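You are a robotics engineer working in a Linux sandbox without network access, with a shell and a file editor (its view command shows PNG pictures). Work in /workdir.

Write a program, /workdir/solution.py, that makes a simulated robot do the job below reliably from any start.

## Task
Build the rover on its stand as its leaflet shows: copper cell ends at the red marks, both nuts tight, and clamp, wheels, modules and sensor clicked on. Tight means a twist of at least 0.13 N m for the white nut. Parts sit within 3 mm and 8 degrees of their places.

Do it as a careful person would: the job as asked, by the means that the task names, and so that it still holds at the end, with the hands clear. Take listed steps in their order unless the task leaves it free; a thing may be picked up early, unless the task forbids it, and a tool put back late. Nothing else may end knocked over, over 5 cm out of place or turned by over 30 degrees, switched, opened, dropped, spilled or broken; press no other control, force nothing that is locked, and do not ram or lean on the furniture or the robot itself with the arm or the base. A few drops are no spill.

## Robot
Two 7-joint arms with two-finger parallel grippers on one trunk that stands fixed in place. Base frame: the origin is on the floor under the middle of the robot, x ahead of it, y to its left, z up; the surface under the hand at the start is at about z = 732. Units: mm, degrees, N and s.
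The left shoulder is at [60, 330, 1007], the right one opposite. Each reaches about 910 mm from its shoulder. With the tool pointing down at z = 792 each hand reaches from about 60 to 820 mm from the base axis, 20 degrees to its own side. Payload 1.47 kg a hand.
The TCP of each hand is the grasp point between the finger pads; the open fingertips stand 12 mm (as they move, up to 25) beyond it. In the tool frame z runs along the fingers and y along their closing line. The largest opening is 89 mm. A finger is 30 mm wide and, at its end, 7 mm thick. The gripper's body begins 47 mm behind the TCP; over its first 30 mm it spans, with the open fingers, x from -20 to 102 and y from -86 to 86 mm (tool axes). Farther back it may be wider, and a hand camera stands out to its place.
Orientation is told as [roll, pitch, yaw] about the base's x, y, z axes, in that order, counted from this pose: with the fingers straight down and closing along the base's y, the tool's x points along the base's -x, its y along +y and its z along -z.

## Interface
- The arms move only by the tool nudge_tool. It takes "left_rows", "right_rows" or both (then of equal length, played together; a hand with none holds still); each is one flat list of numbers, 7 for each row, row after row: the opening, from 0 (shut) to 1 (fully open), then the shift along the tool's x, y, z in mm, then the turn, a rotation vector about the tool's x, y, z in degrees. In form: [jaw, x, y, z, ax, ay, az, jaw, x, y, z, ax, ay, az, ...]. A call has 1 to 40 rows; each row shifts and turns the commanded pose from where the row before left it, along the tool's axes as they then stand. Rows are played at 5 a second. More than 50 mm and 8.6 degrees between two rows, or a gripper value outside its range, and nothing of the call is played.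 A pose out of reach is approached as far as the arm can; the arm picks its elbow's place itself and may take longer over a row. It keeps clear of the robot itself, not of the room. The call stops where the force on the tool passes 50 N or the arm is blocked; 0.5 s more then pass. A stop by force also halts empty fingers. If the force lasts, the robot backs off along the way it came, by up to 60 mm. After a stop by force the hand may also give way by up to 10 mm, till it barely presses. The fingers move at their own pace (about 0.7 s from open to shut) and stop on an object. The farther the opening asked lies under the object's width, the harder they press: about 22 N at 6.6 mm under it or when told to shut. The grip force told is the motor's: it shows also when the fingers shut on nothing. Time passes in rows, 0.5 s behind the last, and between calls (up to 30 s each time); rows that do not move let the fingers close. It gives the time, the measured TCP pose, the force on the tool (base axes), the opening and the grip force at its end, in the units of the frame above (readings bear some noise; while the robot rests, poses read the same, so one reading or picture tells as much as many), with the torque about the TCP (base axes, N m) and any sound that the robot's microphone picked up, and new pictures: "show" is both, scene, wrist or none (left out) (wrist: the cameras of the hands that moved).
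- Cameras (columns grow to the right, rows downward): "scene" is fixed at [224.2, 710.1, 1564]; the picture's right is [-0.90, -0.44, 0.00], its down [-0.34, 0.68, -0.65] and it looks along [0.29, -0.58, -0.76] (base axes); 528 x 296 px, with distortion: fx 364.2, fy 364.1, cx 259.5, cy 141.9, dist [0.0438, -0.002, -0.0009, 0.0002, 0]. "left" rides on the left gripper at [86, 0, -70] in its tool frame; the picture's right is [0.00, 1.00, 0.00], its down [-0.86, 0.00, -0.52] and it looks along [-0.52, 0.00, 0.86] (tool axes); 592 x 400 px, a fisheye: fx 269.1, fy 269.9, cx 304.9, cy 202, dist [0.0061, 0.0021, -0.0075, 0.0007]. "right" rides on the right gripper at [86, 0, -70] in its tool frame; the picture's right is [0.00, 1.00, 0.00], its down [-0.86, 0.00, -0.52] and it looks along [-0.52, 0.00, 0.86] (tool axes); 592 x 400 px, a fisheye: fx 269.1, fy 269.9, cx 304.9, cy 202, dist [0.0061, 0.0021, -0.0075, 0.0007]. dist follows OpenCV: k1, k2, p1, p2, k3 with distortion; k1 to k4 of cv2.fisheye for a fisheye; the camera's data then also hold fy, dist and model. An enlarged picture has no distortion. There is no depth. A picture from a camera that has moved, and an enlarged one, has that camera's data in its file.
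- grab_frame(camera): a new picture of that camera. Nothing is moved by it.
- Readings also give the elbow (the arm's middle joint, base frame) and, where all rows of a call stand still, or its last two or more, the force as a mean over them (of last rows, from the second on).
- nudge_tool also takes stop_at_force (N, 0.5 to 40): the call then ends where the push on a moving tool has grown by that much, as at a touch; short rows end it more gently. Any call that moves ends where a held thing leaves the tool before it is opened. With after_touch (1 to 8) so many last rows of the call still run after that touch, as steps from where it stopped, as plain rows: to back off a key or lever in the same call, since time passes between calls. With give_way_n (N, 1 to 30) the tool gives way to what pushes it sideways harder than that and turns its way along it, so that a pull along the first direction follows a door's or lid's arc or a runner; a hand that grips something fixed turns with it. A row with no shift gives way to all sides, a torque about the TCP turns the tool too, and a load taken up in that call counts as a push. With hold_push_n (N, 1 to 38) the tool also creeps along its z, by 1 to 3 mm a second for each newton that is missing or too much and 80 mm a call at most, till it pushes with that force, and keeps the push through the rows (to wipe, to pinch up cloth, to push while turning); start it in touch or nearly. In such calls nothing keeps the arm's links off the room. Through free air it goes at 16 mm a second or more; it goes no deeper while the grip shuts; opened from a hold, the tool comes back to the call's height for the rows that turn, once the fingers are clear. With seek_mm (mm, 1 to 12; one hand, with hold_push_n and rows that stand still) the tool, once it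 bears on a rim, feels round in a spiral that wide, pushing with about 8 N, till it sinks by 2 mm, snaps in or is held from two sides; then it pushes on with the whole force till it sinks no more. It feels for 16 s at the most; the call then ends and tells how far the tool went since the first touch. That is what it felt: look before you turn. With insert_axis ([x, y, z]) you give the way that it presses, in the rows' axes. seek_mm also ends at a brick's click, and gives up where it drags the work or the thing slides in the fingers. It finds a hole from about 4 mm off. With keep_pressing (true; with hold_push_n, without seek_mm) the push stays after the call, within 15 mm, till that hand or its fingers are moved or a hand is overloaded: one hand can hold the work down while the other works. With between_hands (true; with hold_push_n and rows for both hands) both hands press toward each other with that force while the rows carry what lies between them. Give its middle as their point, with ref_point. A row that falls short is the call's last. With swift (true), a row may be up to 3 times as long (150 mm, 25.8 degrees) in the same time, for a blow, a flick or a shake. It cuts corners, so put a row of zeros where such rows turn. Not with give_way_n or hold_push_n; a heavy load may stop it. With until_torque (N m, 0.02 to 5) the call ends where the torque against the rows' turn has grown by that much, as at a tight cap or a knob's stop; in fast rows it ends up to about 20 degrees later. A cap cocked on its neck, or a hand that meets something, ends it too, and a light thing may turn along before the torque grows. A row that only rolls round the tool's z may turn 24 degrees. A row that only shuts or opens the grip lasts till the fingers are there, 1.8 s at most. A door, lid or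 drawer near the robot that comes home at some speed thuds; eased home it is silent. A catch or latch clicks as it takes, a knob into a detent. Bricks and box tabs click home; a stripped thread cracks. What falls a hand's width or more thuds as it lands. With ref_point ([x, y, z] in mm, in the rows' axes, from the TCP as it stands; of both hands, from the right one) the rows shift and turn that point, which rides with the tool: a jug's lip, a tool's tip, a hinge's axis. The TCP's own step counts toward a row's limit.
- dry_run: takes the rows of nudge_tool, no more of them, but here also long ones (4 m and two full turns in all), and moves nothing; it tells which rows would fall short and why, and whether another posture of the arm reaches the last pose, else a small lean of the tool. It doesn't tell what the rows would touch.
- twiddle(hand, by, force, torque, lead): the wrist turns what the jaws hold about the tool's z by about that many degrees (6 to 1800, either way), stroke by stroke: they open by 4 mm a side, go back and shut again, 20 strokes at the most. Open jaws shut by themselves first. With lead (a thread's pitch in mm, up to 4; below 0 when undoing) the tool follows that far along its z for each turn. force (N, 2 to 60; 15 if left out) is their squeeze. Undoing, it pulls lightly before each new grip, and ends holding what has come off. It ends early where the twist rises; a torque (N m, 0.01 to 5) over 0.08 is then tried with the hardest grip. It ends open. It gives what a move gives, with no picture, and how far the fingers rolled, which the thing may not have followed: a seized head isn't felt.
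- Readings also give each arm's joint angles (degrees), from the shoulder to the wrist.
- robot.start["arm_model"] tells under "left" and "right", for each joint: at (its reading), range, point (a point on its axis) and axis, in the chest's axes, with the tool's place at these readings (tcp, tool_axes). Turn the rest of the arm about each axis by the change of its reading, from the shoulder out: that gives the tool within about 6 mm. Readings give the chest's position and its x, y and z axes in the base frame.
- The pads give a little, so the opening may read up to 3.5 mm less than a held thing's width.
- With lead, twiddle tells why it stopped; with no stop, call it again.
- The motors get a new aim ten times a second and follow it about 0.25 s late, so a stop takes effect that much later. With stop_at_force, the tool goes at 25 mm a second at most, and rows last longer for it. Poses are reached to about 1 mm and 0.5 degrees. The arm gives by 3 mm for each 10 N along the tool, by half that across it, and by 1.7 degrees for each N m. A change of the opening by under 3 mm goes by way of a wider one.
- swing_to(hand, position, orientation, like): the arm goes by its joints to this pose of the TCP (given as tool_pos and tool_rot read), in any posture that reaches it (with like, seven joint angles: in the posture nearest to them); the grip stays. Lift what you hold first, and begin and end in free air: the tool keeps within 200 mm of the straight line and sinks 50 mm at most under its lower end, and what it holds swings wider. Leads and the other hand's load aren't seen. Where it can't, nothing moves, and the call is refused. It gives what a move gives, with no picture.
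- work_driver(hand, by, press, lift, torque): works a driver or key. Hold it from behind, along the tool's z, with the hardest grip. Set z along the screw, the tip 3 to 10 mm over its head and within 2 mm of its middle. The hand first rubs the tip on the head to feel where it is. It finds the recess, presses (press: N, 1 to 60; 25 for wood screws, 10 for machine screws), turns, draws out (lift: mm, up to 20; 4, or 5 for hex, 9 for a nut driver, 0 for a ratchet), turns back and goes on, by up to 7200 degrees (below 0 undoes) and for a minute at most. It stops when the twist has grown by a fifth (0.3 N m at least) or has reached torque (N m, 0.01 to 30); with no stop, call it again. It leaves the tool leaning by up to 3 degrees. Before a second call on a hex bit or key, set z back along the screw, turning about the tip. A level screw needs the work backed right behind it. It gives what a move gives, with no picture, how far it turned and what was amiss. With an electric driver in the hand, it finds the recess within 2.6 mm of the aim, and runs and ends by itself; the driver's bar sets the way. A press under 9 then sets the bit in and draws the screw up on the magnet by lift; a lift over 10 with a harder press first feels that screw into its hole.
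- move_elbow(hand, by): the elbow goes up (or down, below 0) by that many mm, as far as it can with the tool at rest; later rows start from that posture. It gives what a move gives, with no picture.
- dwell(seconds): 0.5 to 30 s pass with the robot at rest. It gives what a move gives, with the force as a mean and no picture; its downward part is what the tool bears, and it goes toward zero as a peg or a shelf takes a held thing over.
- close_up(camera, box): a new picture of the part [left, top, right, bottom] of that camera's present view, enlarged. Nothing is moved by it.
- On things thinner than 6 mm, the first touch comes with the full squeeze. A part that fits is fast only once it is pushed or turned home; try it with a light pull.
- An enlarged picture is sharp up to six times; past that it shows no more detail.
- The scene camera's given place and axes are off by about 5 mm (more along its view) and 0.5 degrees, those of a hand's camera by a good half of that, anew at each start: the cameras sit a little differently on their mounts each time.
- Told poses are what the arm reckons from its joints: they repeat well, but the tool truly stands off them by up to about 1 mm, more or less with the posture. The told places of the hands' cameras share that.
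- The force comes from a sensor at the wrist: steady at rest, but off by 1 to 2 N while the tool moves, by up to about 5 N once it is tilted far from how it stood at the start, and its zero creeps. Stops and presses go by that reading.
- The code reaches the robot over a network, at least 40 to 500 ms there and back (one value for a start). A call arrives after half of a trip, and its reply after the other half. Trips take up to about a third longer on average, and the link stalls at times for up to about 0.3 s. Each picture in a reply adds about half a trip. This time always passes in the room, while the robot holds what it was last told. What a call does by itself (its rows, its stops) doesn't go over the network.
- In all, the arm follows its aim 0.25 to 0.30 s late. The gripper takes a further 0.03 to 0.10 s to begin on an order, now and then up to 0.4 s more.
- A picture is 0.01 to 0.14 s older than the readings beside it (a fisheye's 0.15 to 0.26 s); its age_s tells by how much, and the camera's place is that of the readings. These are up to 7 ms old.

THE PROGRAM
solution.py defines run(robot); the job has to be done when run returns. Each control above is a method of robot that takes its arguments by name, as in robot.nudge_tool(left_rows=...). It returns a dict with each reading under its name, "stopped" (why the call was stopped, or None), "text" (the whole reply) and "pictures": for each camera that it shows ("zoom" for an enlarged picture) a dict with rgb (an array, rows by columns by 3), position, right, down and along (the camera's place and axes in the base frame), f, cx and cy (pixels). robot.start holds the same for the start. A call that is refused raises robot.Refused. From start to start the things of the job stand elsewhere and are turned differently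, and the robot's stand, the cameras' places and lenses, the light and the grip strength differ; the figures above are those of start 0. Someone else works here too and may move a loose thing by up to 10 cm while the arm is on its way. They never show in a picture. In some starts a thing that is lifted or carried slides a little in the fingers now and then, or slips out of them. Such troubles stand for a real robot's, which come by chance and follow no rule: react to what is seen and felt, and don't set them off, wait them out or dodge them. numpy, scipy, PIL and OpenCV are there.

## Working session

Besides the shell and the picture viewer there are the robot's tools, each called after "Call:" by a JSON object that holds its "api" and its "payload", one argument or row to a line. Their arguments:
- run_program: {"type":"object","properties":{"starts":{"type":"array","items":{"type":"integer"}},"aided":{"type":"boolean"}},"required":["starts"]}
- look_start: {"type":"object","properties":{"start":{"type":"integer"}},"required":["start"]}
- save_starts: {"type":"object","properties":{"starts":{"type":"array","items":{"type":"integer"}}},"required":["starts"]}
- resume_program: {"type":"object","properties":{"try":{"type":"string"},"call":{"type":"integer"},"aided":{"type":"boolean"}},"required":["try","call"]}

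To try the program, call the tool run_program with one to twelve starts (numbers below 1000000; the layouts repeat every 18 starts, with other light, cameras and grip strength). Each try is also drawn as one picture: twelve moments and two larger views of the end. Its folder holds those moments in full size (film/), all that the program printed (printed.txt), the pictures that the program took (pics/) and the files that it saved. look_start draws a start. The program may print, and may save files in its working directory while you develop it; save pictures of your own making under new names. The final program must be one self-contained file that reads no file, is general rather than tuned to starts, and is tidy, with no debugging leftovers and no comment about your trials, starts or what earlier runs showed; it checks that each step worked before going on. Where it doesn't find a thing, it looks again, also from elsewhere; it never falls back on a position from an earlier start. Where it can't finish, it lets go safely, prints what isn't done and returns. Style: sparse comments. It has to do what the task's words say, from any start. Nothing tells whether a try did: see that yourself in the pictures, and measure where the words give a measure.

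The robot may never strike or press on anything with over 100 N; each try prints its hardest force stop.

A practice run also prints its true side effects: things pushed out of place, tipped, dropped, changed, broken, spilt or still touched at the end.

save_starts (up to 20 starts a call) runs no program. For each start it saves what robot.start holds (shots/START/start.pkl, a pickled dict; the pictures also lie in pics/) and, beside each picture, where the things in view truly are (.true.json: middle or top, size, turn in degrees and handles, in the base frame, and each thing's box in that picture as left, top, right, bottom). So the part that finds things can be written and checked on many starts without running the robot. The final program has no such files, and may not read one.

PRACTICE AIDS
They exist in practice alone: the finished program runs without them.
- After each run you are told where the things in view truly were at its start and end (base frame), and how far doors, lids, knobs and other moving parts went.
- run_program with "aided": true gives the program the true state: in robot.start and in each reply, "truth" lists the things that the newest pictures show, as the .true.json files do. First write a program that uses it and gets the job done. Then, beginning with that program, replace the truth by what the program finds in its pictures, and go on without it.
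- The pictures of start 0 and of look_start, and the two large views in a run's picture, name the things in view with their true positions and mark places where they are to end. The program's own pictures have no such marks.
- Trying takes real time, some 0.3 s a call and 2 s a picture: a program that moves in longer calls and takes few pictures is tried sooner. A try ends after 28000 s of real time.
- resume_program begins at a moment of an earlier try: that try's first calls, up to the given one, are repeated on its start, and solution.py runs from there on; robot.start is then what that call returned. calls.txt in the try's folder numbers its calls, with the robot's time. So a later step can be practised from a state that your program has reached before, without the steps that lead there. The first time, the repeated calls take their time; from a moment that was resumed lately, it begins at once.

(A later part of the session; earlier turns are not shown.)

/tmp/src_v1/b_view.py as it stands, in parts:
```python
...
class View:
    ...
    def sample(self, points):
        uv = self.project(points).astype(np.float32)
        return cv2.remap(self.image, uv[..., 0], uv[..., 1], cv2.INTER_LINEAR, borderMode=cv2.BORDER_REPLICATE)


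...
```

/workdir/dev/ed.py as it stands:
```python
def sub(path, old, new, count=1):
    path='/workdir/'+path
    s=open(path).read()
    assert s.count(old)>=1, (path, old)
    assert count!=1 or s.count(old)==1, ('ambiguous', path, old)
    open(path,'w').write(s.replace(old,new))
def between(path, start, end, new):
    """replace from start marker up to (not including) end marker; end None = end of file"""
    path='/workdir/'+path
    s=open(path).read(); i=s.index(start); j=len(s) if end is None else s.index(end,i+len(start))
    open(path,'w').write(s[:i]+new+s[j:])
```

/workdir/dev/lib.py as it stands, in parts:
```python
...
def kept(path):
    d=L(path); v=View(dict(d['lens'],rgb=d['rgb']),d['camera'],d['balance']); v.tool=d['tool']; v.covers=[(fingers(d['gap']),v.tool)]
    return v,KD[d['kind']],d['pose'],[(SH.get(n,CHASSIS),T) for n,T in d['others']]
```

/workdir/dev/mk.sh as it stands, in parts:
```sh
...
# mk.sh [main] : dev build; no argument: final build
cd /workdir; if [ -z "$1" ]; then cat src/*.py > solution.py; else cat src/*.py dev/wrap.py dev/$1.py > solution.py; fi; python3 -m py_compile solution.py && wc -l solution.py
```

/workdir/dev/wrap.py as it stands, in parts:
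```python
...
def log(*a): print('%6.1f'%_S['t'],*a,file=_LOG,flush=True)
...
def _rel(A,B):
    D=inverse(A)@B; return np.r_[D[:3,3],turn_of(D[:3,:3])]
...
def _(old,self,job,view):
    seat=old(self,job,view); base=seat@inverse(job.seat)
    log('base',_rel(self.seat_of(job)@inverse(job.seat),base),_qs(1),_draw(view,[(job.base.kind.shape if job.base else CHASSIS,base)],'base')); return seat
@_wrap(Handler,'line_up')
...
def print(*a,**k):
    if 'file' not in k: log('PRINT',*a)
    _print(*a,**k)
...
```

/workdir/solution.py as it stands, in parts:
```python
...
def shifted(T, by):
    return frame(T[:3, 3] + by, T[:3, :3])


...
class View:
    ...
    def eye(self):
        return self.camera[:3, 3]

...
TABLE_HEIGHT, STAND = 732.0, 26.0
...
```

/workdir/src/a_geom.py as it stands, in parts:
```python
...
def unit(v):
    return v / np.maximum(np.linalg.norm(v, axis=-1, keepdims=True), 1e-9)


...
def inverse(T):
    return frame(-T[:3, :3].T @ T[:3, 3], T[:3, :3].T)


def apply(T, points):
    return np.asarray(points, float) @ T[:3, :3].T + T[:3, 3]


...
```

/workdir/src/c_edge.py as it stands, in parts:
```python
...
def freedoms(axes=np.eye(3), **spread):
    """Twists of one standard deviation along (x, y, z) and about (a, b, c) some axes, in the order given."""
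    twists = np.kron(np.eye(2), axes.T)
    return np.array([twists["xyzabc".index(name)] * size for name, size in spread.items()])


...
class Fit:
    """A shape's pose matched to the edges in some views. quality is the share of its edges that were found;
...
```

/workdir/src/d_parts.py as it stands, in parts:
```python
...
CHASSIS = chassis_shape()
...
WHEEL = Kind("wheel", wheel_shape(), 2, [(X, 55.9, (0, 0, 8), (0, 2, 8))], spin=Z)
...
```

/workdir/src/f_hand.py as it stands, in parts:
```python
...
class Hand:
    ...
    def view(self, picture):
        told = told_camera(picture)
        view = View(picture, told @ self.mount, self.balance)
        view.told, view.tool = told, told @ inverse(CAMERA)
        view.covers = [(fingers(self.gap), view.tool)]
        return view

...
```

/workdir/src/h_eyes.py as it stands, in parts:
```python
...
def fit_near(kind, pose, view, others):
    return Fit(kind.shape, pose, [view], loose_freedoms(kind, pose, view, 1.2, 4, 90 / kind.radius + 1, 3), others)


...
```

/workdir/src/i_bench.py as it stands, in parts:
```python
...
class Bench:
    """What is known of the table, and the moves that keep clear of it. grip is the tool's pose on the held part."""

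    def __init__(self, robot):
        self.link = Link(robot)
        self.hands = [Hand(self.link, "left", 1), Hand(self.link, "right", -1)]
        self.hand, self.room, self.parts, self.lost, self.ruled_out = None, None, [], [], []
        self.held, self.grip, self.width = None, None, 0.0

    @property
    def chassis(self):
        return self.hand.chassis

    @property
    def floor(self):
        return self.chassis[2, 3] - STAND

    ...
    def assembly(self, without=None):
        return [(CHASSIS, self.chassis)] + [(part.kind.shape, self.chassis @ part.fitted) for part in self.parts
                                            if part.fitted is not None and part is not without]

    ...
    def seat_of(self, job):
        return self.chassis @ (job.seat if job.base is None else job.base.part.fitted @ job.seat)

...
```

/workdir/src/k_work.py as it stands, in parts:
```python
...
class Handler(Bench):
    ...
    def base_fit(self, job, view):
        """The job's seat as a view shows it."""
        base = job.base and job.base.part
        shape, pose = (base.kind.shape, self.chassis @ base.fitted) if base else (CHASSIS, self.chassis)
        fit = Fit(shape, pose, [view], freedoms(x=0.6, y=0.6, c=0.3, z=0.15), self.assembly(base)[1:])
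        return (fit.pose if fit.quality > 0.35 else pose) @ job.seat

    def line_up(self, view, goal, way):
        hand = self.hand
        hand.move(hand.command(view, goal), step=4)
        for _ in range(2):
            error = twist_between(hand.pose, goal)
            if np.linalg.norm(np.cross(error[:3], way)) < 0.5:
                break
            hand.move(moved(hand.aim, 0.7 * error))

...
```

View /tmp/a.png

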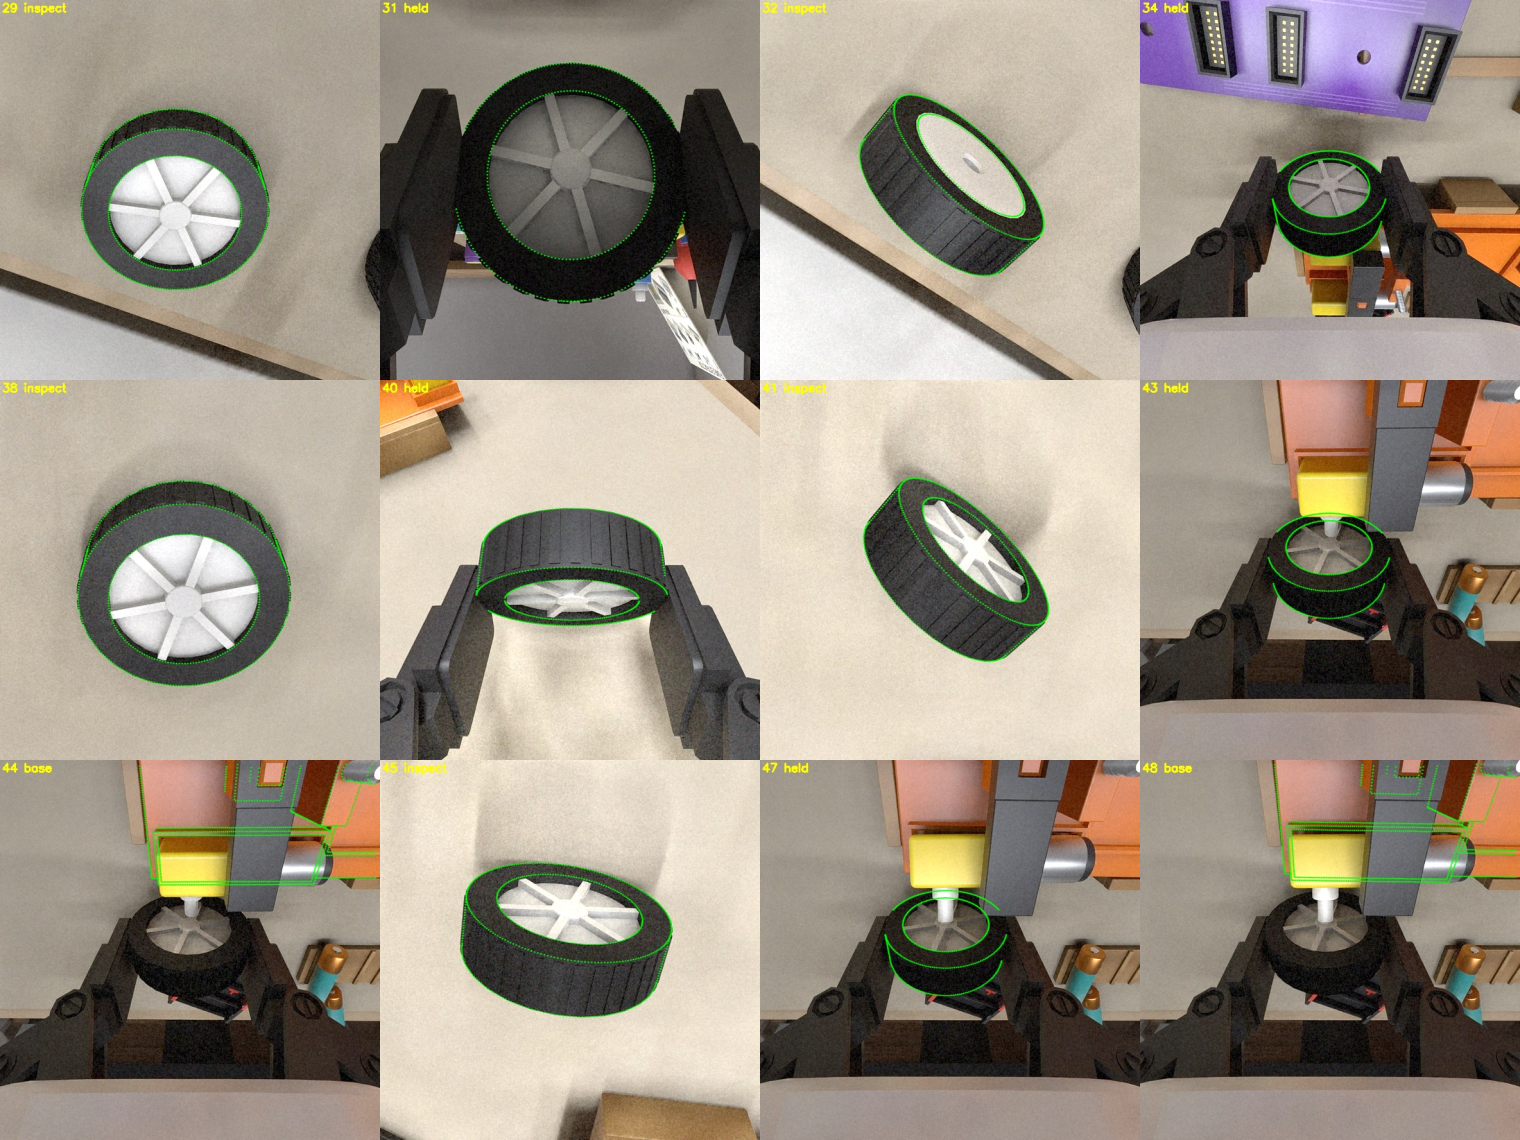

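```bash
cd /workdir && cat > dev/t19.py <<'E'
exec(open('/workdir/dev/lib.py').read())
def sp(pose,view):
    sight = unit(apply(inverse(pose), view.eye) - WHEEL.middle)[2]
    a, radii = np.radians(np.arange(0, 360, 3)), [9, 11, 13, 15]
    rings = apply(pose, np.stack(np.broadcast_arrays(np.outer(radii, np.cos(a)), np.outer(radii, np.sin(a)), 16.0 * (sight > 0)), -1))
    light = view.sample(rings).mean(2)
    waves = np.abs(np.fft.rfft(light / light.mean(), axis=1)).mean(0) / 60
    return round(abs(sight),2),waves[[6,12,18]].round(3),waves[[5,7,11,13,17,19]].round(3), round(float(light.mean()),2), round(float(light.std(1).mean()/light.mean()),3)
for s in (8,3,13,14):
  for f in sorted(glob.glob('runs/014_start%d/v*.pkl'%s)):
    v,k,p,o=kept(f)
    if k is not WHEEL: continue
    fit=fit_near(k,p,v,[]); fit=fit_near(k,fit.pose,v,[])
    print(s,f[-7:-4],round(fit.quality,2),*sp(fit.pose,v))
    if f[-7:-4]>'050': break
E
python3 dev/t19.py; cat src/b_view.py
```

```text
8 029 0.88 0.87 [0.03 0.09 0.07] [0.07 0.07 0.02 0.03 0.03 0.03] 1.64 0.154
8 030 0.83 0.99 [0.02 0.06 0.06] [0.03 0.03 0.02 0.01 0.01 0.01] 1.74 0.108
8 031 0.75 0.98 [0.08 0.13 0.09] [0.06 0.03 0.01 0.01 0.02 0.01] 0.66 0.215
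8 032 0.62 0.38 [0. 0. 0.] [0.   0.01 0.   0.01 0.01 0.01] 1.13 0.039
8 033 0.73 0.56 [0.13 0.1  0.03] [0.08 0.07 0.08 0.04 0.06 0.03] 0.8 0.23
8 034 0.75 0.73 [0.07 0.14 0.06] [0.06 0.09 0.02 0.05 0.05 0.05] 0.75 0.198
8 037 0.73 0.55 [0.2  0.11 0.04] [0.09 0.08 0.08 0.07 0.05 0.04] 0.88 0.275
8 038 0.86 0.87 [0.03 0.1  0.07] [0.07 0.07 0.03 0.03 0.03 0.03] 1.32 0.152
8 039 0.88 0.6 [0.12 0.12 0.04] [0.14 0.1  0.05 0.06 0.05 0.05] 1.3 0.258
8 040 0.83 0.36 [0.12 0.04 0.02] [0.2  0.06 0.06 0.05 0.04 0.04] 0.7 0.401
8 041 0.74 0.38 [0.2  0.04 0.03] [0.07 0.08 0.1  0.05 0.04 0.02] 0.84 0.361
8 042 0.74 0.49 [0.12 0.06 0.02] [0.05 0.04 0.07 0.05 0.04 0.01] 0.98 0.212
8 043 0.61 0.66 [0.18 0.06 0.06] [0.17 0.17 0.05 0.08 0.03 0.05] 0.62 0.406
8 045 0.73 0.48 [0.13 0.05 0.02] [0.05 0.05 0.08 0.05 0.05 0.03] 0.93 0.222
8 046 0.76 0.49 [0.14 0.06 0.02] [0.05 0.04 0.08 0.06 0.05 0.03] 0.93 0.24
8 047 0.62 0.66 [0.24 0.09 0.04] [0.36 0.25 0.05 0.04 0.03 0.05] 0.64 0.709
8 049 0.63 0.66 [0.28 0.12 0.05] [0.3  0.21 0.03 0.05 0.05 0.06] 0.64 0.628
8 051 0.61 0.66 [0.26 0.14 0.04] [0.34 0.22 0.07 0.03 0.04 0.06] 0.68 0.719
3 025 0.79 0.86 [0.03 0.09 0.06] [0.07 0.07 0.03 0.03 0.03 0.03] 1.33 0.146
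3 026 0.74 0.6 [0.08 0.1  0.04] [0.12 0.09 0.03 0.04 0.04 0.03] 0.92 0.241
3 027 0.72 0.35 [0.18 0.06 0.02] [0.19 0.07 0.09 0.05 0.05 0.02] 0.7 0.37
3 028 0.53 0.38 [0. 0. 0.] [0. 0. 0. 0. 0. 0.] 1.14 0.027
3 029 0.63 0.56 [0.1  0.08 0.02] [0.04 0.05 0.06 0.04 0.04 0.02] 0.93 0.178
3 030 0.72 0.73 [0.05 0.12 0.06] [0.07 0.08 0.03 0.03 0.03 0.04] 0.89 0.172
3 033 0.66 0.55 [0.17 0.11 0.03] [0.09 0.07 0.05 0.06 0.04 0.03] 0.91 0.222
3 037 0.78 0.87 [0.03 0.09 0.06] [0.07 0.06 0.03 0.03 0.03 0.03] 1.42 0.149
3 038 0.76 0.59 [0.12 0.12 0.04] [0.12 0.09 0.05 0.04 0.05 0.03] 1.41 0.226
3 039 0.74 0.35 [0.25 0.07 0.02] [0.24 0.04 0.1  0.07 0.06 0.02] 0.62 0.426
3 040 0.66 0.38 [0.19 0.06 0.02] [0.05 0.06 0.08 0.07 0.04 0.02] 0.88 0.312
3 041 0.62 0.5 [0.12 0.07 0.03] [0.05 0.06 0.07 0.04 0.05 0.01] 1.06 0.208
3 042 0.47 0.67 [0.23 0.09 0.06] [0.14 0.09 0.04 0.06 0.03 0.02] 0.65 0.379
3 044 0.42 0.76 [0.28 0.07 0.05] [0.22 0.19 0.04 0.03 0.04 0.03] 0.86 0.527
3 045 0.66 0.37 [0.12 0.05 0.02] [0.09 0.03 0.06 0.04 0.04 0.01] 0.96 0.264
3 046 0.64 0.49 [0.12 0.06 0.02] [0.06 0.05 0.06 0.03 0.03 0.01] 0.89 0.242
3 047 0.55 0.68 [0.32 0.05 0.03] [0.27 0.16 0.04 0.07 0.03 0.04] 0.74 0.647
3 049 0.55 0.68 [0.25 0.02 0.04] [0.25 0.14 0.07 0.09 0.04 0.02] 0.72 0.654
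3 051 0.54 0.68 [0.3  0.06 0.03] [0.26 0.12 0.05 0.12 0.03 0.04] 0.71 0.649
13 029 0.86 0.86 [0.03 0.09 0.06] [0.07 0.08 0.02 0.03 0.03 0.03] 1.6 0.155
13 030 0.83 0.99 [0.03 0.06 0.07] [0.04 0.04 0.03 0.02 0.02 0.01] 1.82 0.115
13 031 0.72 0.98 [0.04 0.11 0.09] [0.04 0.05 0.02 0.02 0.02 0.01] 0.48 0.166
13 032 0.59 0.39 [0. 0. 0.] [0. 0. 0. 0. 0. 0.] 1.23 0.043
13 033 0.7 0.57 [0.12 0.09 0.03] [0.07 0.06 0.06 0.06 0.05 0.03] 0.58 0.218
13 034 0.79 0.75 [0.05 0.13 0.07] [0.09 0.09 0.04 0.05 0.04 0.06] 0.9 0.21
13 037 0.77 0.58 [0.17 0.15 0.04] [0.12 0.09 0.06 0.07 0.07 0.05] 0.89 0.285
13 038 0.84 0.74 [0.03 0.1  0.05] [0.11 0.09 0.04 0.03 0.06 0.02] 1.13 0.373
13 039 0.83 0.58 [0.15 0.11 0.04] [0.11 0.09 0.05 0.04 0.05 0.03] 0.99 0.262
13 040 0.83 0.31 [0.19 0.06 0.03] [0.3  0.12 0.1  0.08 0.07 0.05] 0.57 0.54
13 041 0.72 0.39 [0.23 0.05 0.03] [0.05 0.07 0.11 0.08 0.05 0.03] 0.64 0.344
13 042 0.73 0.51 [0.12 0.08 0.02] [0.05 0.06 0.08 0.05 0.05 0.02] 0.83 0.22
13 043 0.59 0.69 [0.15 0.09 0.03] [0.16 0.08 0.03 0.09 0.03 0.07] 0.48 0.42
13 045 0.66 0.73 [0.18 0.12 0.06] [0.08 0.09 0.04 0.09 0.03 0.06] 0.58 0.4
13 047 0.59 0.74 [0.26 0.08 0.05] [0.21 0.14 0.03 0.06 0.03 0.05] 0.56 0.54
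13 049 0.77 0.39 [0.37 0.09 0.04] [0.04 0.11 0.14 0.13 0.07 0.04] 0.61 0.481
13 050 0.81 0.51 [0.25 0.13 0.03] [0.11 0.1  0.12 0.1  0.08 0.04] 0.76 0.364
13 051 0.65 0.7 [0.16 0.07 0.05] [0.32 0.09 0.07 0.09 0.04 0.05] 0.64 0.763
14 031 0.86 0.85 [0.03 0.09 0.06] [0.07 0.07 0.02 0.02 0.03 0.03] 1.51 0.208
14 032 0.85 0.57 [0.14 0.12 0.05] [0.15 0.09 0.04 0.05 0.05 0.04] 0.86 0.281
14 033 0.83 0.32 [0.24 0.04 0.03] [0.27 0.09 0.09 0.09 0.08 0.02] 0.58 0.505
14 034 0.59 0.39 [0.01 0.   0.  ] [0.   0.01 0.   0.   0.   0.  ] 1.11 0.042
14 035 0.71 0.58 [0.09 0.09 0.03] [0.07 0.05 0.05 0.05 0.04 0.03] 0.67 0.188
14 036 0.78 0.75 [0.05 0.14 0.08] [0.09 0.09 0.04 0.05 0.04 0.05] 0.89 0.214
14 039 0.74 0.58 [0.15 0.14 0.05] [0.12 0.08 0.05 0.08 0.06 0.05] 0.9 0.268
14 040 0.85 0.84 [0.04 0.11 0.06] [0.1  0.09 0.04 0.04 0.04 0.04] 1.26 0.179
14 041 0.83 0.56 [0.12 0.11 0.03] [0.1  0.08 0.05 0.05 0.05 0.03] 0.68 0.277
14 042 0.83 0.32 [0.23 0.06 0.02] [0.27 0.11 0.12 0.07 0.06 0.03] 0.57 0.506
14 043 0.76 0.4 [0.23 0.06 0.03] [0.05 0.08 0.1  0.09 0.05 0.03] 0.57 0.347
14 044 0.72 0.52 [0.11 0.07 0.03] [0.05 0.06 0.07 0.04 0.05 0.02] 0.76 0.218
14 045 0.54 0.7 [0.11 0.13 0.08] [0.22 0.12 0.05 0.07 0.04 0.03] 0.4 0.47
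14 047 0.4 0.76 [0.17 0.05 0.04] [0.06 0.11 0.1  0.07 0.06 0.03] 0.54 0.403
14 048 0.71 0.37 [0.11 0.04 0.02] [0.12 0.04 0.06 0.05 0.04 0.01] 0.97 0.307
14 049 0.69 0.52 [0.11 0.07 0.02] [0.08 0.04 0.09 0.05 0.05 0.03] 0.91 0.28
14 050 0.6 0.7 [0.22 0.07 0.05] [0.15 0.12 0.05 0.05 0.03 0.03] 0.51 0.426
14 052 0.72 0.51 [0.12 0.08 0.03] [0.06 0.05 0.07 0.04 0.05 0.02] 0.6 0.229


# ---------------------------------------------------------------- pictures

MAT, TABLE, DARK, WHITE, STEEL, ORANGE, COPPER, RED, YELLOW, GREEN, TEAL, BLUE, PURPLE = range(13)
HUES = {ORANGE: (15, 8, 0.45), COPPER: (25, 9, 0.55), RED: (0, 11, 0.3), YELLOW: (50, 10, 0.38),
        GREEN: (128, 26, 0.13), TEAL: (178, 18, 0.25), BLUE: (228, 14, 0.2), PURPLE: (259, 14, 0.2)}
MAT_COLOUR = np.float32([1.09, 1.01, 0.89])


def ramp(x, low, high):
    return np.clip((x - low) / (high - low), 0, 1)


def chroma(colours):
    r, g, b = np.moveaxis(colours, -1, 0)
    light = (r + g + b) / 3
    return light, (r - (g + b) / 2) / (light + 0.1), 0.866 * (g - b) / (light + 0.1)


def classify(colours):
    """How well colours match each tint, from 0 to 1; white is neutral and the mat's lightness is 1."""
    light, a, b = chroma(colours)
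    depth, hue = np.hypot(a, b), np.degrees(np.arctan2(b, a))
    out = np.zeros((13,) + light.shape, np.float32)
    for tint, (middle, spread, least) in HUES.items():
        out[tint] = ramp(depth, 0.6 * least, 1.2 * least) * ramp(np.abs((hue - middle + 180) % 360 - 180), 1.8 * spread, 0.7 * spread)
    warm, aside, lit = 0.79 * a + 0.61 * b, np.abs(0.79 * b - 0.61 * a), ramp(light, 0.35, 0.55)
    out[MAT] = lit * ramp(np.hypot(warm - 0.155, aside), 0.07, 0.035)
    out[TABLE] = lit * ramp(warm, 0.07, 0.11) * ramp(warm, 0.45, 0.35) * ramp(aside - 0.15 * warm, 0.06, 0.03)
    out[DARK] = ramp(light - 0.25 * ramp(depth, 0.1, 0.04), 0.55, 0.35) * ramp(depth, 0.5, 0.3)
    out[WHITE] = ramp(light, 0.6, 1.05) * ramp(depth, 0.12, 0.06)
    out[STEEL] = ramp(depth, 0.4, 0.25) * (1 - 0.7 * out[MAT])
    return out


def even_out(rgb, balance):
    """The picture with its colour cast removed and the mat brought to lightness 1 all over."""
    image = rgb.astype(np.float32) / balance
    small = cv2.resize(image, None, fx=0.125, fy=0.125, interpolation=cv2.INTER_AREA)
    level = max(np.percentile(small.mean(2), 70), 10.0)
    weight = classify(small / level)[MAT] ** 2
    if weight.mean() > 0.05:
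        level = (weight * small.mean(2)).sum() / weight.sum()
    local = (cv2.GaussianBlur(weight * small.mean(2), (0, 0), 6) + 0.02 * level) / (cv2.GaussianBlur(weight, (0, 0), 6) + 0.02)
    return image / cv2.resize(np.float32(local), image.shape[1::-1])[..., None]


def project(lens, camera, points):
    x, y, z = np.moveaxis((points - camera[:3, 3]) @ camera[:3, :3], -1, 0)
    if lens.get("model") == "fisheye":
        r = np.maximum(np.hypot(x, y), 1e-9)
        t = np.arctan2(r, z)
        scale = t * np.polyval([*lens["dist"][::-1], 1], t * t) / r
    else:
        scale = 1 / np.maximum(z, 1e-3)
    return np.stack([lens["cx"] + lens["f"] * x * scale, lens["cy"] + lens.get("fy", lens["f"]) * y * scale], -1)


class View:
    """A picture with its camera's pose (columns: right, down, along) and the things in the hand that cover part of it."""

    def __init__(self, picture, camera, balance, covers=()):
        self.lens = {k: v for k, v in picture.items() if k != "rgb"}
        self.image = even_out(picture["rgb"], balance)
        self.camera, self.covers = camera, list(covers)

    @property
    def eye(self):
        return self.camera[:3, 3]

    def project(self, points):
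        return project(self.lens, self.camera, points)

    def shows(self, points, margin=6):
        u, v = np.moveaxis(self.project(points), -1, 0)
        rows, columns = self.image.shape[:2]
        inside = (u > margin) & (v > margin) & (u < columns - margin) & (v < rows - margin)
        return inside & (unit(points - self.eye) @ self.camera[:3, 2] > 0.52)

    def hides(self, points, others=()):
        hidden = np.zeros(len(points), bool)
        for shapes, grow in ((self.covers, 0.8), (others, -0.05)):
            for shape, pose in shapes:
                back = inverse(pose)
                hidden |= shape.cast(apply(back, self.eye), apply(back, points), grow)[0] < 1
        return hidden

    def pixel_size(self, points):
        return np.median(np.linalg.norm(points - self.eye, axis=-1)) / self.lens["f"]

    def sample(self, points):
        uv = self.project(points).astype(np.float32)
        return cv2.remap(self.image, uv[..., 0], uv[..., 1], cv2.INTER_LINEAR, borderMode=cv2.BORDER_REPLICATE)


def told_camera(picture):
    axes = Rotation.from_matrix(np.column_stack([picture[k] for k in ("right", "down", "along")])).as_matrix()
    return frame(picture["position"], axes)
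```

```bash
cd /workdir && cat > dev/t19.py <<'E'
exec(open('/workdir/dev/lib.py').read())
def sp(pose,view):
    sight = unit(apply(inverse(pose), view.eye) - WHEEL.middle)[2]
    a, radii = np.radians(np.arange(0, 360, 3)), np.arange(9,15.1,0.5)
    rings = apply(pose, np.stack(np.broadcast_arrays(np.outer(radii, np.cos(a)), np.outer(radii, np.sin(a)), 16.0 * (sight > 0)), -1))
    light = view.sample(rings).mean(2)
    light=ndimage.uniform_filter1d(light,3,axis=0)
    d=np.abs(light-np.roll(light,4,axis=1))/np.median(light)
    return round(abs(sight),2),np.percentile(d,[50,60,70,80]).round(3)
for s in (8,3,13,14):
  for f in sorted(glob.glob('runs/014_start%d/v*.pkl'%s)):
    v,k,p,o=kept(f)
    if k is not WHEEL: continue
    fit=fit_near(k,p,v,[]); fit=fit_near(k,fit.pose,v,[])
    print(s,f[-7:-4],*sp(fit.pose,v),end=' | ')
    if f[-7:-4]>'042': break
E
python3 dev/t19.py; cat src/c_edge.py src/c_match.py
```

```text
8 029 0.87 [0.11 0.15 0.2  0.29] | 8 030 0.99 [0.09 0.11 0.14 0.18] | 8 031 0.98 [0.13 0.21 0.29 0.36] | 8 032 0.38 [0.02 0.03 0.03 0.04] | 8 033 0.56 [0.14 0.2  0.28 0.38] | 8 034 0.73 [0.14 0.2  0.27 0.37] | 8 037 0.55 [0.2  0.28 0.35 0.45] | 8 038 0.87 [0.1  0.14 0.2  0.29] | 8 039 0.6 [0.14 0.21 0.31 0.45] | 8 040 0.36 [0.15 0.2  0.25 0.34] | 8 041 0.38 [0.18 0.27 0.34 0.43] | 8 042 0.49 [0.13 0.18 0.23 0.3 ] | 8 043 0.66 [0.17 0.24 0.34 0.51] | 3 025 0.86 [0.09 0.12 0.16 0.27] | 3 026 0.6 [0.12 0.18 0.27 0.35] | 3 027 0.35 [0.16 0.2  0.28 0.4 ] | 3 028 0.38 [0.01 0.01 0.01 0.02] | 3 029 0.56 [0.11 0.16 0.22 0.3 ] | 3 030 0.73 [0.11 0.16 0.2  0.29] | 3 033 0.55 [0.18 0.24 0.29 0.38] | 3 037 0.87 [0.09 0.12 0.16 0.26] | 3 038 0.59 [0.12 0.18 0.29 0.39] | 3 039 0.35 [0.22 0.29 0.39 0.55] | 3 040 0.38 [0.17 0.24 0.31 0.4 ] | 3 041 0.5 [0.14 0.19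 0.24 0.29] | 3 042 0.67 [0.15 0.21 0.29 0.41] | 3 044 0.76 [0.17 0.23 0.29 0.39] | 13 029 0.86 [0.1  0.14 0.2  0.26] | 13 030 0.99 [0.07 0.1  0.12 0.16] | 13 031 0.98 [0.15 0.19 0.25 0.31] | 13 032 0.39 [0.01 0.01 0.02 0.02] | 13 033 0.57 [0.14 0.2  0.27 0.35] | 13 034 0.75 [0.11 0.17 0.22 0.32] | 13 037 0.58 [0.21 0.28 0.36 0.53] | 13 038 0.74 [0.11 0.14 0.19 0.27] | 13 039 0.58 [0.16 0.22 0.3  0.39] | 13 040 0.31 [0.17 0.25 0.36 0.52] | 13 041 0.39 [0.2  0.29 0.4  0.53] | 13 042 0.51 [0.13 0.19 0.26 0.32] | 13 043 0.69 [0.22 0.27 0.34 0.45] | 14 031 0.85 [0.11 0.14 0.2  0.26] | 14 032 0.57 [0.15 0.22 0.32 0.43] | 14 033 0.32 [0.21 0.29 0.45 0.61] | 14 034 0.39 [0.02 0.02 0.03 0.03] | 14 035 0.58 [0.14 0.2  0.26 0.33] | 14 036 0.75 [0.12 0.17 0.23 0.34] | 14 039 0.58 [0.18 0.24 0.32 0.49] | 14 040 0.84 [0.09 0.12 0.18 0.33] | 14 041 0.56 [0.14 0.21 0.28 0.38] | 14 042 0.32 [0.2  0.27 0.38 0.59] | 14 043 0.4 [0.19 0.29 0.4  0.51] | 

def visible_edges(shape, pose, view, step, others=()):
    """Edge points of a shape that a view shows, with their directions and the normals of their sight planes."""
    eye = apply(inverse(pose), view.eye)
    local, tangents = shape.edge_points(eye, step)
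    points, tangents = apply(pose, local), tangents @ pose[:3, :3].T
    normals = np.cross(tangents, unit(points - view.eye))
    keep = view.shows(points) & (np.linalg.norm(normals, axis=1) > 0.3)
    keep[keep] = shape.cast(eye, local[keep], -0.04)[0] > 1
    keep[keep] = ~view.hides(points[keep], others)
    return points[keep], tangents[keep], unit(normals[keep])


def edge_profiles(view, points, tangents, normals, width):
    pixel = view.pixel_size(points)
    step = max(0.6 * pixel, width / 30)
    offsets = np.arange(-int(width / step) - 3, int(width / step) + 4) * step
    colours = np.mean([view.sample((points + tangents * s * pixel)[:, None] + offsets[:, None] * normals[:, None])
                       for s in (-3, -1.5, 0, 1.5, 3)], axis=0)
    slope = ndimage.gaussian_filter1d(colours, 1.1, axis=1, order=1, mode="nearest")
    return offsets, np.linalg.norm(slope, axis=2) / (colours.mean(2) + 0.25)


def nearest_edges(offsets, strength, spread):
    """For each profile the offset of its likeliest edge, and how far to trust it."""
    a, b, c = strength[:, :-2], strength[:, 1:-1], strength[:, 2:]
    at = offsets[1:-1] + (offsets[1] - offsets[0]) * np.clip((a - c) / np.minimum(2 * (a - 2 * b + c), -1e-9), -0.5, 0.5)
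    trust = np.where((b > a) & (b >= c), b ** 2 / (b ** 2 + 0.05 ** 2), 0) * np.exp(-0.5 * (at / spread) ** 2)
    best = (np.arange(len(b)), (trust * b ** 0.3).argmax(1))
    return at[best], trust[best]


def freedoms(axes=np.eye(3), **spread):
    """Twists of one standard deviation along (x, y, z) and about (a, b, c) some axes, in the order given."""
    twists = np.kron(np.eye(2), axes.T)
    return np.array([twists["xyzabc".index(name)] * size for name, size in spread.items()])


def edge_motion(points, normals, pose, freedom):
    return np.hstack([normals, np.radians(np.cross(points - pose[:3, 3], normals))]) @ freedom.T


def search_edges(shape, pose, views, freedom, others):
    """The best match on a grid over the first three freedoms."""
    step = np.linalg.norm(np.ptp(shape.extent(), axis=0)) / 40
    seen = [(view, *visible_edges(shape, pose, view, step, others)) for view in views]
    seen = [(view, p, t, n, edge_motion(p, n, pose, freedom[:3])) for view, p, t, n in seen if len(p) > 5]
    if not seen:
        return np.zeros(3)
    reach = 2.5 * np.percentile(np.abs(np.vstack([s[4] for s in seen])), 85, axis=0)
    pitch = max(0.25, reach.prod() ** (1 / 3) / 11)
    grid = np.stack(np.meshgrid(*[np.linspace(-2.5, 2.5, 2 * int(r / pitch + 0.7) + 1) * (r > 0.3 * pitch) for r in reach]), -1).reshape(-1, 3)
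    score, count = np.zeros(len(grid)), 0
    for view, points, tangents, normals, motion in seen:
        offsets, strength = edge_profiles(view, points, tangents, normals, 1.5 * reach.max() + 1)
        spacing = offsets[1] - offsets[0]
        table = ndimage.gaussian_filter1d(strength ** 2 / (strength ** 2 + 0.06 ** 2), 0.4 * pitch / spacing, axis=1)
        table[:, [0, -1]] = np.median(table)
        index = np.clip(np.float32(grid) @ np.float32(motion.T / spacing) + np.float32(len(offsets) / 2), 0, len(offsets) - 1)
        score += np.float32(table).ravel()[index.astype(np.int32) + np.arange(len(points), dtype=np.int32) * len(offsets)].sum(1)
        count += len(points)
    return grid[np.argmax(score / count - 0.004 * (grid ** 2).sum(1))]


class Fit:
    """A shape's pose matched to the edges in some views. quality is the share of its edges that were found;

    evidence also grows with their number."""

    def __init__(self, shape, pose, views, freedom, others=(), search=True):
        u, step = np.zeros(len(freedom)), np.linalg.norm(np.ptp(shape.extent(), axis=0)) / 70
        if search:
            u[:3] = search_edges(shape, pose, views, freedom, others)
        self.quality, self.evidence, self.information = 0.0, 0.0, np.zeros((6, 6))
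        for spread in (0.9, 0.6, 0.45, 0.3, 0.25):
            self.pose = moved(pose, u @ freedom)
            rows = []
            for view in views:
                points, tangents, normals = visible_edges(shape, self.pose, view, step, others)
                if len(points) > 5:
                    width = max(spread, 0.8 * view.pixel_size(points))
                    gap, trust = nearest_edges(*edge_profiles(view, points, tangents, normals, 2.5 * width), width)
                    rows.append(np.column_stack([edge_motion(points, normals, self.pose, np.eye(6)), gap, trust, trust / width ** 2]))
            if not rows:
                return
            rows = np.vstack(rows)
            J, gap, weight = rows[:, :6], rows[:, 6], rows[:, 8] / 4
            self.quality, self.information = rows[:, 7].mean(), J.T @ (J * weight[:, None])
            self.evidence = (self.quality - 0.4) * len(rows)
            u += np.linalg.solve(freedom @ self.information @ freedom.T + np.eye(len(u)), freedom @ J.T @ (weight * gap) - u)
        self.pose = moved(pose, u @ freedom)


class Plan:
    """Tints on a level grid, blended from the views that see it steeply but without the lamp's glare."""

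    def __init__(self, views, centre, half, step, others=()):
        xs, ys = (np.arange(-int(h / step), int(h / step) + 1) * step for h in np.broadcast_to(half, 2))
        self.points = np.stack(np.broadcast_arrays(xs[:, None], ys, 0.0), -1) + centre
        self.step, self.eye = step, views[0].eye if len(views) == 1 else None
        self.tints, total = 0, 0
        for view in views:
            seen = view.shows(self.points)
            seen[seen] = ~view.hides(self.points[seen], others)
            distance = np.linalg.norm(view.eye - self.points, axis=-1)
            steep = (view.eye[2] - centre[2]) / distance
            weight = np.float32(seen * (300 / distance) ** 2 * steep ** 8 * (1 - 0.85 * steep ** 60))
            self.tints, total = self.tints + weight * classify(view.sample(self.points)), total + weight
        self.seen = total > 0
        self.tints = np.where(self.seen, self.tints / np.maximum(total, 1e-12), 0.3).astype(np.float32)

    def match(self, shape, poses):
        """For each grid point the best score of the shape shifted there from the grid's middle, and which pose gave it."""
        middle = self.points[len(self.points) // 2, self.points.shape[1] // 2]
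        tints = sorted({solid[-1] for solid in shape.boxes + shape.rods})
        layers = [self.tints[t] for t in tints] + [(1 - self.tints[[t for t in tints if t != STEEL]].max(0)) * (0.6 + 0.4 * self.tints[TABLE])]
        rim, scores = int(round(4 / self.step)), []
        for pose in poses:
            corners = apply(pose, shape.corners())
            if self.eye is not None:
                corners = self.eye + (corners - self.eye) * (middle[2] - self.eye[2]) / (corners[:, 2:] - self.eye[2])
            xs, ys = (np.arange(-n, n + 1) * self.step for n in (np.abs(corners - middle).max(0)[:2] / self.step).astype(int) + rim + 1)
            grid = (np.stack(np.broadcast_arrays(xs[:, None], ys, 0.0), -1) + middle).reshape(-1, 3)
            back = inverse(pose)
            drawn = shape.cast(apply(back, grid + 300 * Z if self.eye is None else self.eye), apply(back, grid))[1].reshape(len(xs), -1)
            masks = [drawn == t for t in tints] + [ndimage.binary_dilation(drawn >= 0, iterations=rim) & (drawn < 0)]
            shares = np.array([np.sqrt(m.sum()) * (0.5 if t == STEEL else 1) for m, t in zip(masks, tints)])
            shares = np.r_[0.65 * shares / shares.sum(), 0.35]
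            scores.append(np.exp(sum(share * np.log(0.03 + np.maximum(cv2.filter2D(layer, -1, np.float32(mask / mask.sum()), borderType=cv2.BORDER_CONSTANT), 0))
                                     for share, layer, mask in zip(shares, layers, masks) if share > 0)))
        return np.max(scores, 0), np.argmax(scores, 0)

    def erase(self, shape, pose):
        """Takes a known thing out, so that nothing else is found in it."""
        points, back = self.points.reshape(-1, 3), inverse(pose)
        near = np.linalg.norm(points - pose[:3, 3], axis=1) < 130
        near[near] = shape.cast(apply(back, points[near] + 300 * Z), apply(back, points[near]), 2.0)[1] >= 0
        self.tints[:, near.reshape(self.seen.shape)] = 0
```

```bash
cd /workdir && python3 - <<'E'
exec(open('dev/ed.py').read())
between('src/h_eyes.py','    a, radii = np.radians(np.arange(0, 360, 3)), [9, 11, 13, 15]','    return pose if spoked ==','''    a, radii = np.radians(np.arange(0, 360, 3)), np.arange(9, 15.1, 0.5)
    rings = apply(pose, np.stack(np.broadcast_arrays(np.outer(radii, np.cos(a)), np.outer(radii, np.sin(a)), 16.0 * (sight > 0)), -1))
    light = ndimage.uniform_filter1d(view.sample(rings).mean(2), 3, axis=0)
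    spoked = np.percentile(np.abs(light - np.roll(light, 4, axis=1)), 60) > 0.06 * np.median(light)
''')
E
sed -n '/def spokes_out/,/^def red/p' src/h_eyes.py; cat dev/ed.py
cat > dev/t20.py <<'E'
exec(open('/workdir/dev/lib.py').read())
import re
for s in (8,3,13,14):
  txt=open('runs/014_start%d/log.txt'%s).read()
  for n in re.findall(r'held .* v(\d+)\n.*base',txt):
    v,k,p,o=kept('runs/014_start%d/v%s.pkl'%(s,n)); v.covers.append((k.shape,p)); C=o[0][1]; at=apply(inverse(C),apply(p,k.middle)); at[2]=10
    out=[]
    for fr,se in ((freedoms(x=0.6,y=0.6,c=0.3,z=0.15),True),(freedoms(x=0.5,y=0.5,z=0.2,c=0.1),True),(freedoms(x=0.5,y=0.5,z=0.2,c=0.1),False)):
        f=Fit(CHASSIS,C,[v],fr,o[1:],search=se); out+=[apply(inverse(C)@f.pose,at)-at,round(float(f.quality),2)]
    print(s,n,k.name,*out)
E
python3 dev/t20.py
```

```text
def spokes_out(pose, view, expected):
    """A wheel's pose, turned round if its spokes show on the other face; where no face shows, as expected."""
    over = pose @ frame((0, 0, 16), turn(X * 180))
    sight = unit(apply(inverse(pose), view.eye) - WHEEL.middle)[2]
    if abs(sight) < 0.2:
        return pose if pose[:3, 2] @ expected[:3, 2] > 0 else over
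    a, radii = np.radians(np.arange(0, 360, 3)), np.arange(9, 15.1, 0.5)
    rings = apply(pose, np.stack(np.broadcast_arrays(np.outer(radii, np.cos(a)), np.outer(radii, np.sin(a)), 16.0 * (sight > 0)), -1))
    light = ndimage.uniform_filter1d(view.sample(rings).mean(2), 3, axis=0)
    spoked = np.percentile(np.abs(light - np.roll(light, 4, axis=1)), 60) > 0.06 * np.median(light)
    return pose if spoked == (sight > 0) else over


def redness(view, points):
def sub(path, old, new, count=1):
    path='/workdir/'+path
    s=open(path).read()
    assert s.count(old)>=1, (path, old)
    assert count!=1 or s.count(old)==1, ('ambiguous', path, old)
    open(path,'w').write(s.replace(old,new))
def between(path, start, end, new):
    """replace from start marker up to (not including) end marker; end None = end of file"""
    path='/workdir/'+path
    s=open(path).read(); i=s.index(start); j=len(s) if end is None else s.index(end,i+len(start))
    open(path,'w').write(s[:i]+new+s[j:])
8 010 motor [ 0.01 -0.54  0.07] 0.71 [ 0.06 -0.52  0.11] 0.71 [ 0.06 -0.52  0.11] 0.71
8 019 motor [ 0.94 -1.56  0.07] 0.68 [ 0.69 -1.12 -0.05] 0.48 [ 0.26 -0.48  0.05] 0.4
8 025 clamp [0.42 0.91 0.06] 0.66 [0.45 0.34 0.18] 0.47 [0.4  0.33 0.16] 0.46
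8 034 wheel [0.51 0.24 0.02] 0.74 [0.17 0.01 0.01] 0.71 [0.17 0.01 0.01] 0.71
8 043 wheel [ 1.42 -2.03  0.02] 0.72 [ 0.57 -0.98 -0.01] 0.44 [ 0.58 -0.33 -0.01] 0.32
8 047 wheel [-0.38  1.08  0.05] 0.62 [0.21 0.32 0.09] 0.47 [0.19 0.16 0.06] 0.45
8 049 wheel [-0.26  0.72  0.07] 0.4 [0.05 0.35 0.09] 0.36 [0.05 0.32 0.08] 0.36
8 051 wheel [-0.5   0.58  0.05] 0.42 [-0.16  0.28  0.1 ] 0.39 [-0.13  0.28  0.1 ] 0.39
8 055 wheel [-0.26  0.6   0.07] 0.42 [0.08 0.22 0.13] 0.38 [0.08 0.22 0.13] 0.38
8 057 wheel [-0.34  0.8   0.04] 0.38 [0.04 0.38 0.08] 0.34 [0.04 0.35 0.07] 0.34
8 059 wheel [-0.35  0.71  0.05] 0.4 [-0.07  0.34  0.05] 0.36 [-0.08  0.3   0.04] 0.36
8 063 wheel [-0.61  1.23  0.04] 0.39 [-0.24  0.8   0.05] 0.34 [-0.25  0.32 -0.05] 0.32
8 065 wheel [-0.29  0.87  0.09] 0.37 [0.08 0.47 0.13] 0.33 [0.08 0.35 0.13] 0.32
8 067 wheel [-0.25  0.56  0.09] 0.33 [0.03 0.22 0.13] 0.3 [0.03 0.21 0.12] 0.3
8 071 wheel [-0.28  0.72  0.07] 0.39 [0.04 0.41 0.13] 0.35 [0.04 0.39 0.13] 0.35
8 073 wheel [-0.32  0.53  0.04] 0.37 [-0.03  0.21  0.06] 0.34 [-0.03  0.2   0.06] 0.34
8 075 wheel [-0.14  0.62  0.03] 0.39 [0.12 0.32 0.04] 0.35 [0.11 0.32 0.04] 0.35
8 079 wheel [-0.4   0.73  0.07] 0.39 [0.01 0.38 0.11] 0.34 [0.   0.35 0.11] 0.34
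8 081 wheel [-0.17  0.58  0.04] 0.41 [0.16 0.28 0.08] 0.38 [0.14 0.25 0.08] 0.37
8 083 wheel [-0.36  0.67  0.04] 0.39 [-0.05  0.39  0.05] 0.36 [-0.05  0.37  0.05] 0.36
8 087 wheel [-0.39  0.53  0.07] 0.39 [-0.08  0.2   0.11] 0.35 [-0.08  0.17  0.11] 0.36
8 089 wheel [-0.23  0.56  0.03] 0.41 [0.02 0.28 0.06] 0.38 [0.02 0.28 0.06] 0.38
8 091 wheel [-0.2   0.52  0.04] 0.38 [0.09 0.28 0.06] 0.35 [0.07 0.26 0.07] 0.34
3 006 motor [ 0.11 -0.35  0.04] 0.54 [ 0.09 -0.36  0.04] 0.54 [ 0.09 -0.36  0.04] 0.54
3 015 motor [-0.   -0.39  0.11] 0.55 [-0.02 -0.4   0.14] 0.56 [-0.02 -0.39  0.14] 0.56
3 021 clamp [0.31 0.38 0.01] 0.5 [ 0.23 -0.27 -0.03] 0.4 [ 0.21 -0.21 -0.01] 0.38
3 030 wheel [-0.51 -0.11  0.07] 0.57 [-0.55 -0.24  0.09] 0.57 [-0.39 -0.26  0.07] 0.55
3 042 wheel [ 0.95 -2.14  0.04] 0.55 [ 0.25 -1.23 -0.01] 0.38 [ 0.25  0.04 -0.03] 0.32
3 047 wheel [-0.5   0.86  0.07] 0.49 [ 0.06 -0.03  0.14] 0.37 [ 0.02 -0.03  0.15] 0.38
3 049 wheel [-0.22  0.7   0.03] 0.31 [0.08 0.38 0.03] 0.27 [0.08 0.37 0.03] 0.27
3 051 wheel [-0.29  0.42  0.01] 0.28 [-0.02  0.2   0.  ] 0.26 [-0.02  0.17  0.01] 0.26
3 055 wheel [-0.02  0.28  0.05] 0.27 [0.03 0.16 0.07] 0.28 [0.02 0.14 0.07] 0.28
3 057 wheel [-0.24  0.6   0.02] 0.27 [0.01 0.24 0.01] 0.25 [0.01 0.19 0.01] 0.25
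3 059 wheel [-0.06  0.7   0.01] 0.26 [0.18 0.36 0.  ] 0.24 [ 0.17  0.26 -0.01] 0.24
13 007 motor [-0.02 -0.49  0.09] 0.71 [ 0.03 -0.47  0.13] 0.71 [ 0.03 -0.47  0.13] 0.71
13 016 motor [ 0.15 -0.53  0.03] 0.65 [ 0.15 -0.55  0.05] 0.65 [ 0.15 -0.55  0.05] 0.65
13 022 clamp [0.55 0.5  0.03] 0.65 [0.57 0.11 0.18] 0.49 [0.4  0.12 0.16] 0.43
13 034 wheel [ 0.4   0.4  -0.02] 0.7 [ 0.16  0.18 -0.02] 0.69 [ 0.16  0.18 -0.02] 0.69
13 043 wheel [ 0.73 -2.16 -0.  ] 0.67 [-0.15 -1.05 -0.07] 0.39 [ 0.06 -0.45 -0.  ] 0.28
13 045 wheel [-0.39  0.51 -0.  ] 0.68 [ 0.13  0.19 -0.04] 0.51 [ 0.1   0.21 -0.04] 0.5
13 047 wheel [-0.25  0.69  0.07] 0.57 [ 0.39 -0.41  0.11] 0.45 [0.12 0.25 0.11] 0.38
13 051 wheel [-0.02  0.14  0.03] 0.35 [ 0.18 -0.04  0.06] 0.32 [0.1  0.04 0.06] 0.32
13 053 wheel [-0.51  0.6   0.04] 0.41 [-0.15  0.24  0.06] 0.35 [-0.11  0.22  0.08] 0.35
13 057 wheel [-0.33  0.71  0.07] 0.36 [0.02 0.2  0.1 ] 0.32 [0.01 0.08 0.08] 0.32
13 061 wheel [-0.31  0.37  0.04] 0.39 [0.09 0.03 0.08] 0.34 [0.07 0.02 0.05] 0.34
13 063 wheel [-0.04  0.09  0.08] 0.33 [ 0.4  -0.02  0.03] 0.33 [ 0.08 -0.03  0.13] 0.33
13 065 wheel [-0.32  0.52  0.05] 0.37 [-0.    0.25  0.08] 0.34 [-0.02  0.22  0.07] 0.33
13 069 wheel [-0.48  0.41  0.04] 0.39 [-0.17  0.2   0.06] 0.36 [-0.17  0.2   0.06] 0.36
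13 071 wheel [-0.24  0.35  0.04] 0.41 [0.02 0.09 0.09] 0.36 [0.02 0.09 0.09] 0.36
13 073 wheel [0.07 0.46 0.07] 0.41 [0.34 0.14 0.11] 0.34 [0.05 0.14 0.2 ] 0.34
13 089 wheel [-0.01  0.21  0.07] 0.37 [ 0.33 -0.13  0.1 ] 0.35 [0.23 0.03 0.13] 0.33
13 091 wheel [0.38 0.13 0.07] 0.34 [ 0.55 -0.05  0.12] 0.31 [0.15 0.15 0.1 ] 0.27
13 093 wheel [-0.19  0.2   0.06] 0.4 [ 0.12 -0.01  0.09] 0.38 [ 0.12 -0.01  0.09] 0.38
14 009 motor [ 0.19 -0.4  -0.13] 0.64 [ 0.2  -0.42 -0.17] 0.64 [ 0.2  -0.42 -0.17] 0.64
14 018 motor [ 0.52 -1.36  0.11] 0.66 [ 0.48 -1.31  0.11] 0.65 [ 0.45 -1.24  0.1 ] 0.6
14 027 clamp [0.21 0.38 0.01] 0.62 [ 0.22 -0.    0.2 ] 0.46 [0.19 0.03 0.18] 0.45
14 036 wheel [0.31 0.19 0.06] 0.64 [0.05 0.01 0.1 ] 0.63 [0.05 0.01 0.1 ] 0.63
14 045 wheel [ 1.36 -2.33  0.07] 0.63 [ 0.43 -1.02  0.06] 0.37 [ 0.52 -0.27  0.03] 0.31
14 050 wheel [-0.51  0.73 -0.  ] 0.68 [ 0.09  0.38 -0.03] 0.51 [0.12 0.21 0.03] 0.48
14 054 wheel [-0.42  0.76  0.03] 0.43 [0.11 0.28 0.09] 0.37 [0.02 0.3  0.09] 0.36
14 059 wheel [-0.22  0.46  0.04] 0.42 [-0.08  0.06  0.21] 0.35 [-0.08  0.1   0.21] 0.35
14 061 wheel [-0.35  0.81  0.05] 0.44 [0.2  0.35 0.11] 0.36 [0.12 0.36 0.12] 0.35
14 063 wheel [-0.24  0.61  0.01] 0.44 [0.19 0.2  0.09] 0.38 [-0.07  0.16  0.2 ] 0.37
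14 070 wheel [-0.2   0.54  0.03] 0.42 [-0.16  0.24  0.14] 0.38 [-0.16  0.24  0.14] 0.38
14 072 wheel [-0.07  0.5   0.04] 0.43 [0.06 0.24 0.21] 0.36 [0.05 0.19 0.21] 0.35
14 074 wheel [-0.06  0.52  0.02] 0.42 [0.03 0.18 0.17] 0.37 [0.03 0.14 0.17] 0.37
14 078 wheel [-0.4   0.33 -0.  ] 0.45 [-0.04 -0.03  0.06] 0.39 [-0.04 -0.02  0.05] 0.39
14 080 wheel [-0.23  0.33 -0.01] 0.42 [-0.17  0.1   0.15] 0.39 [-0.17  0.1   0.15] 0.39
14 082 wheel [-0.14  0.58  0.04] 0.42 [0.25 0.3  0.07] 0.38 [-0.01  0.28  0.2 ] 0.36
```

```bash
cd /workdir && python3 - <<'E'
exec(open('dev/ed.py').read())
sub('src/i_bench.py','''        self.held, self.grip, self.width = None, None, 0.0

    @property
    def chassis(self):
        return self.hand.chassis
''','''        self.held, self.grip, self.width, self.play = None, None, 0.0, np.eye(4)

    @property
    def chassis(self):
        return self.hand.chassis @ self.play
''')
sub('src/i_bench.py','''grip is the tool's pose on the held part."""''','''

    grip is the tool's pose on the held part; play is how far the chassis has shifted on its stand."""''')
sub('src/i_bench.py','keep clear of it. \n','keep clear of it.\n')
sub('src/i_bench.py','return self.chassis[2, 3] - STAND','return self.hand.chassis[2, 3] - STAND')
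between('src/k_work.py','        fit = Fit(shape, pose, [view], freedoms(x=0.6','    def line_up','''        fit = Fit(shape, pose, [view], freedoms(x=0.7, y=0.7, c=0.5, z=0.15), self.assembly(base)[1:])
        if fit.quality > 0.5:
            level = shifted(fit.pose, Z * (pose - fit.pose)[2, 3])
            if base:
                base.fitted = inverse(self.chassis) @ level
            else:
                self.play = inverse(self.hand.chassis) @ level
        return (fit.pose if fit.quality > 0.35 else pose) @ job.seat

''')
sub('dev/wrap.py','''    seat=old(self,job,view); base=seat@inverse(job.seat)
    log('base',_rel(self.seat_of(job)@inverse(job.seat),base),''','''    was=self.seat_of(job); seat=old(self,job,view); base=seat@inverse(job.seat)
    log('base',_rel(was@inverse(job.seat),base),'play',_rel(np.eye(4),self.play)[[0,1,5]],''')
E
dev/mk.sh full; python3 -c "import ast;ast.parse(open('solution.py').read())"
```

```text
2051 solution.py
```

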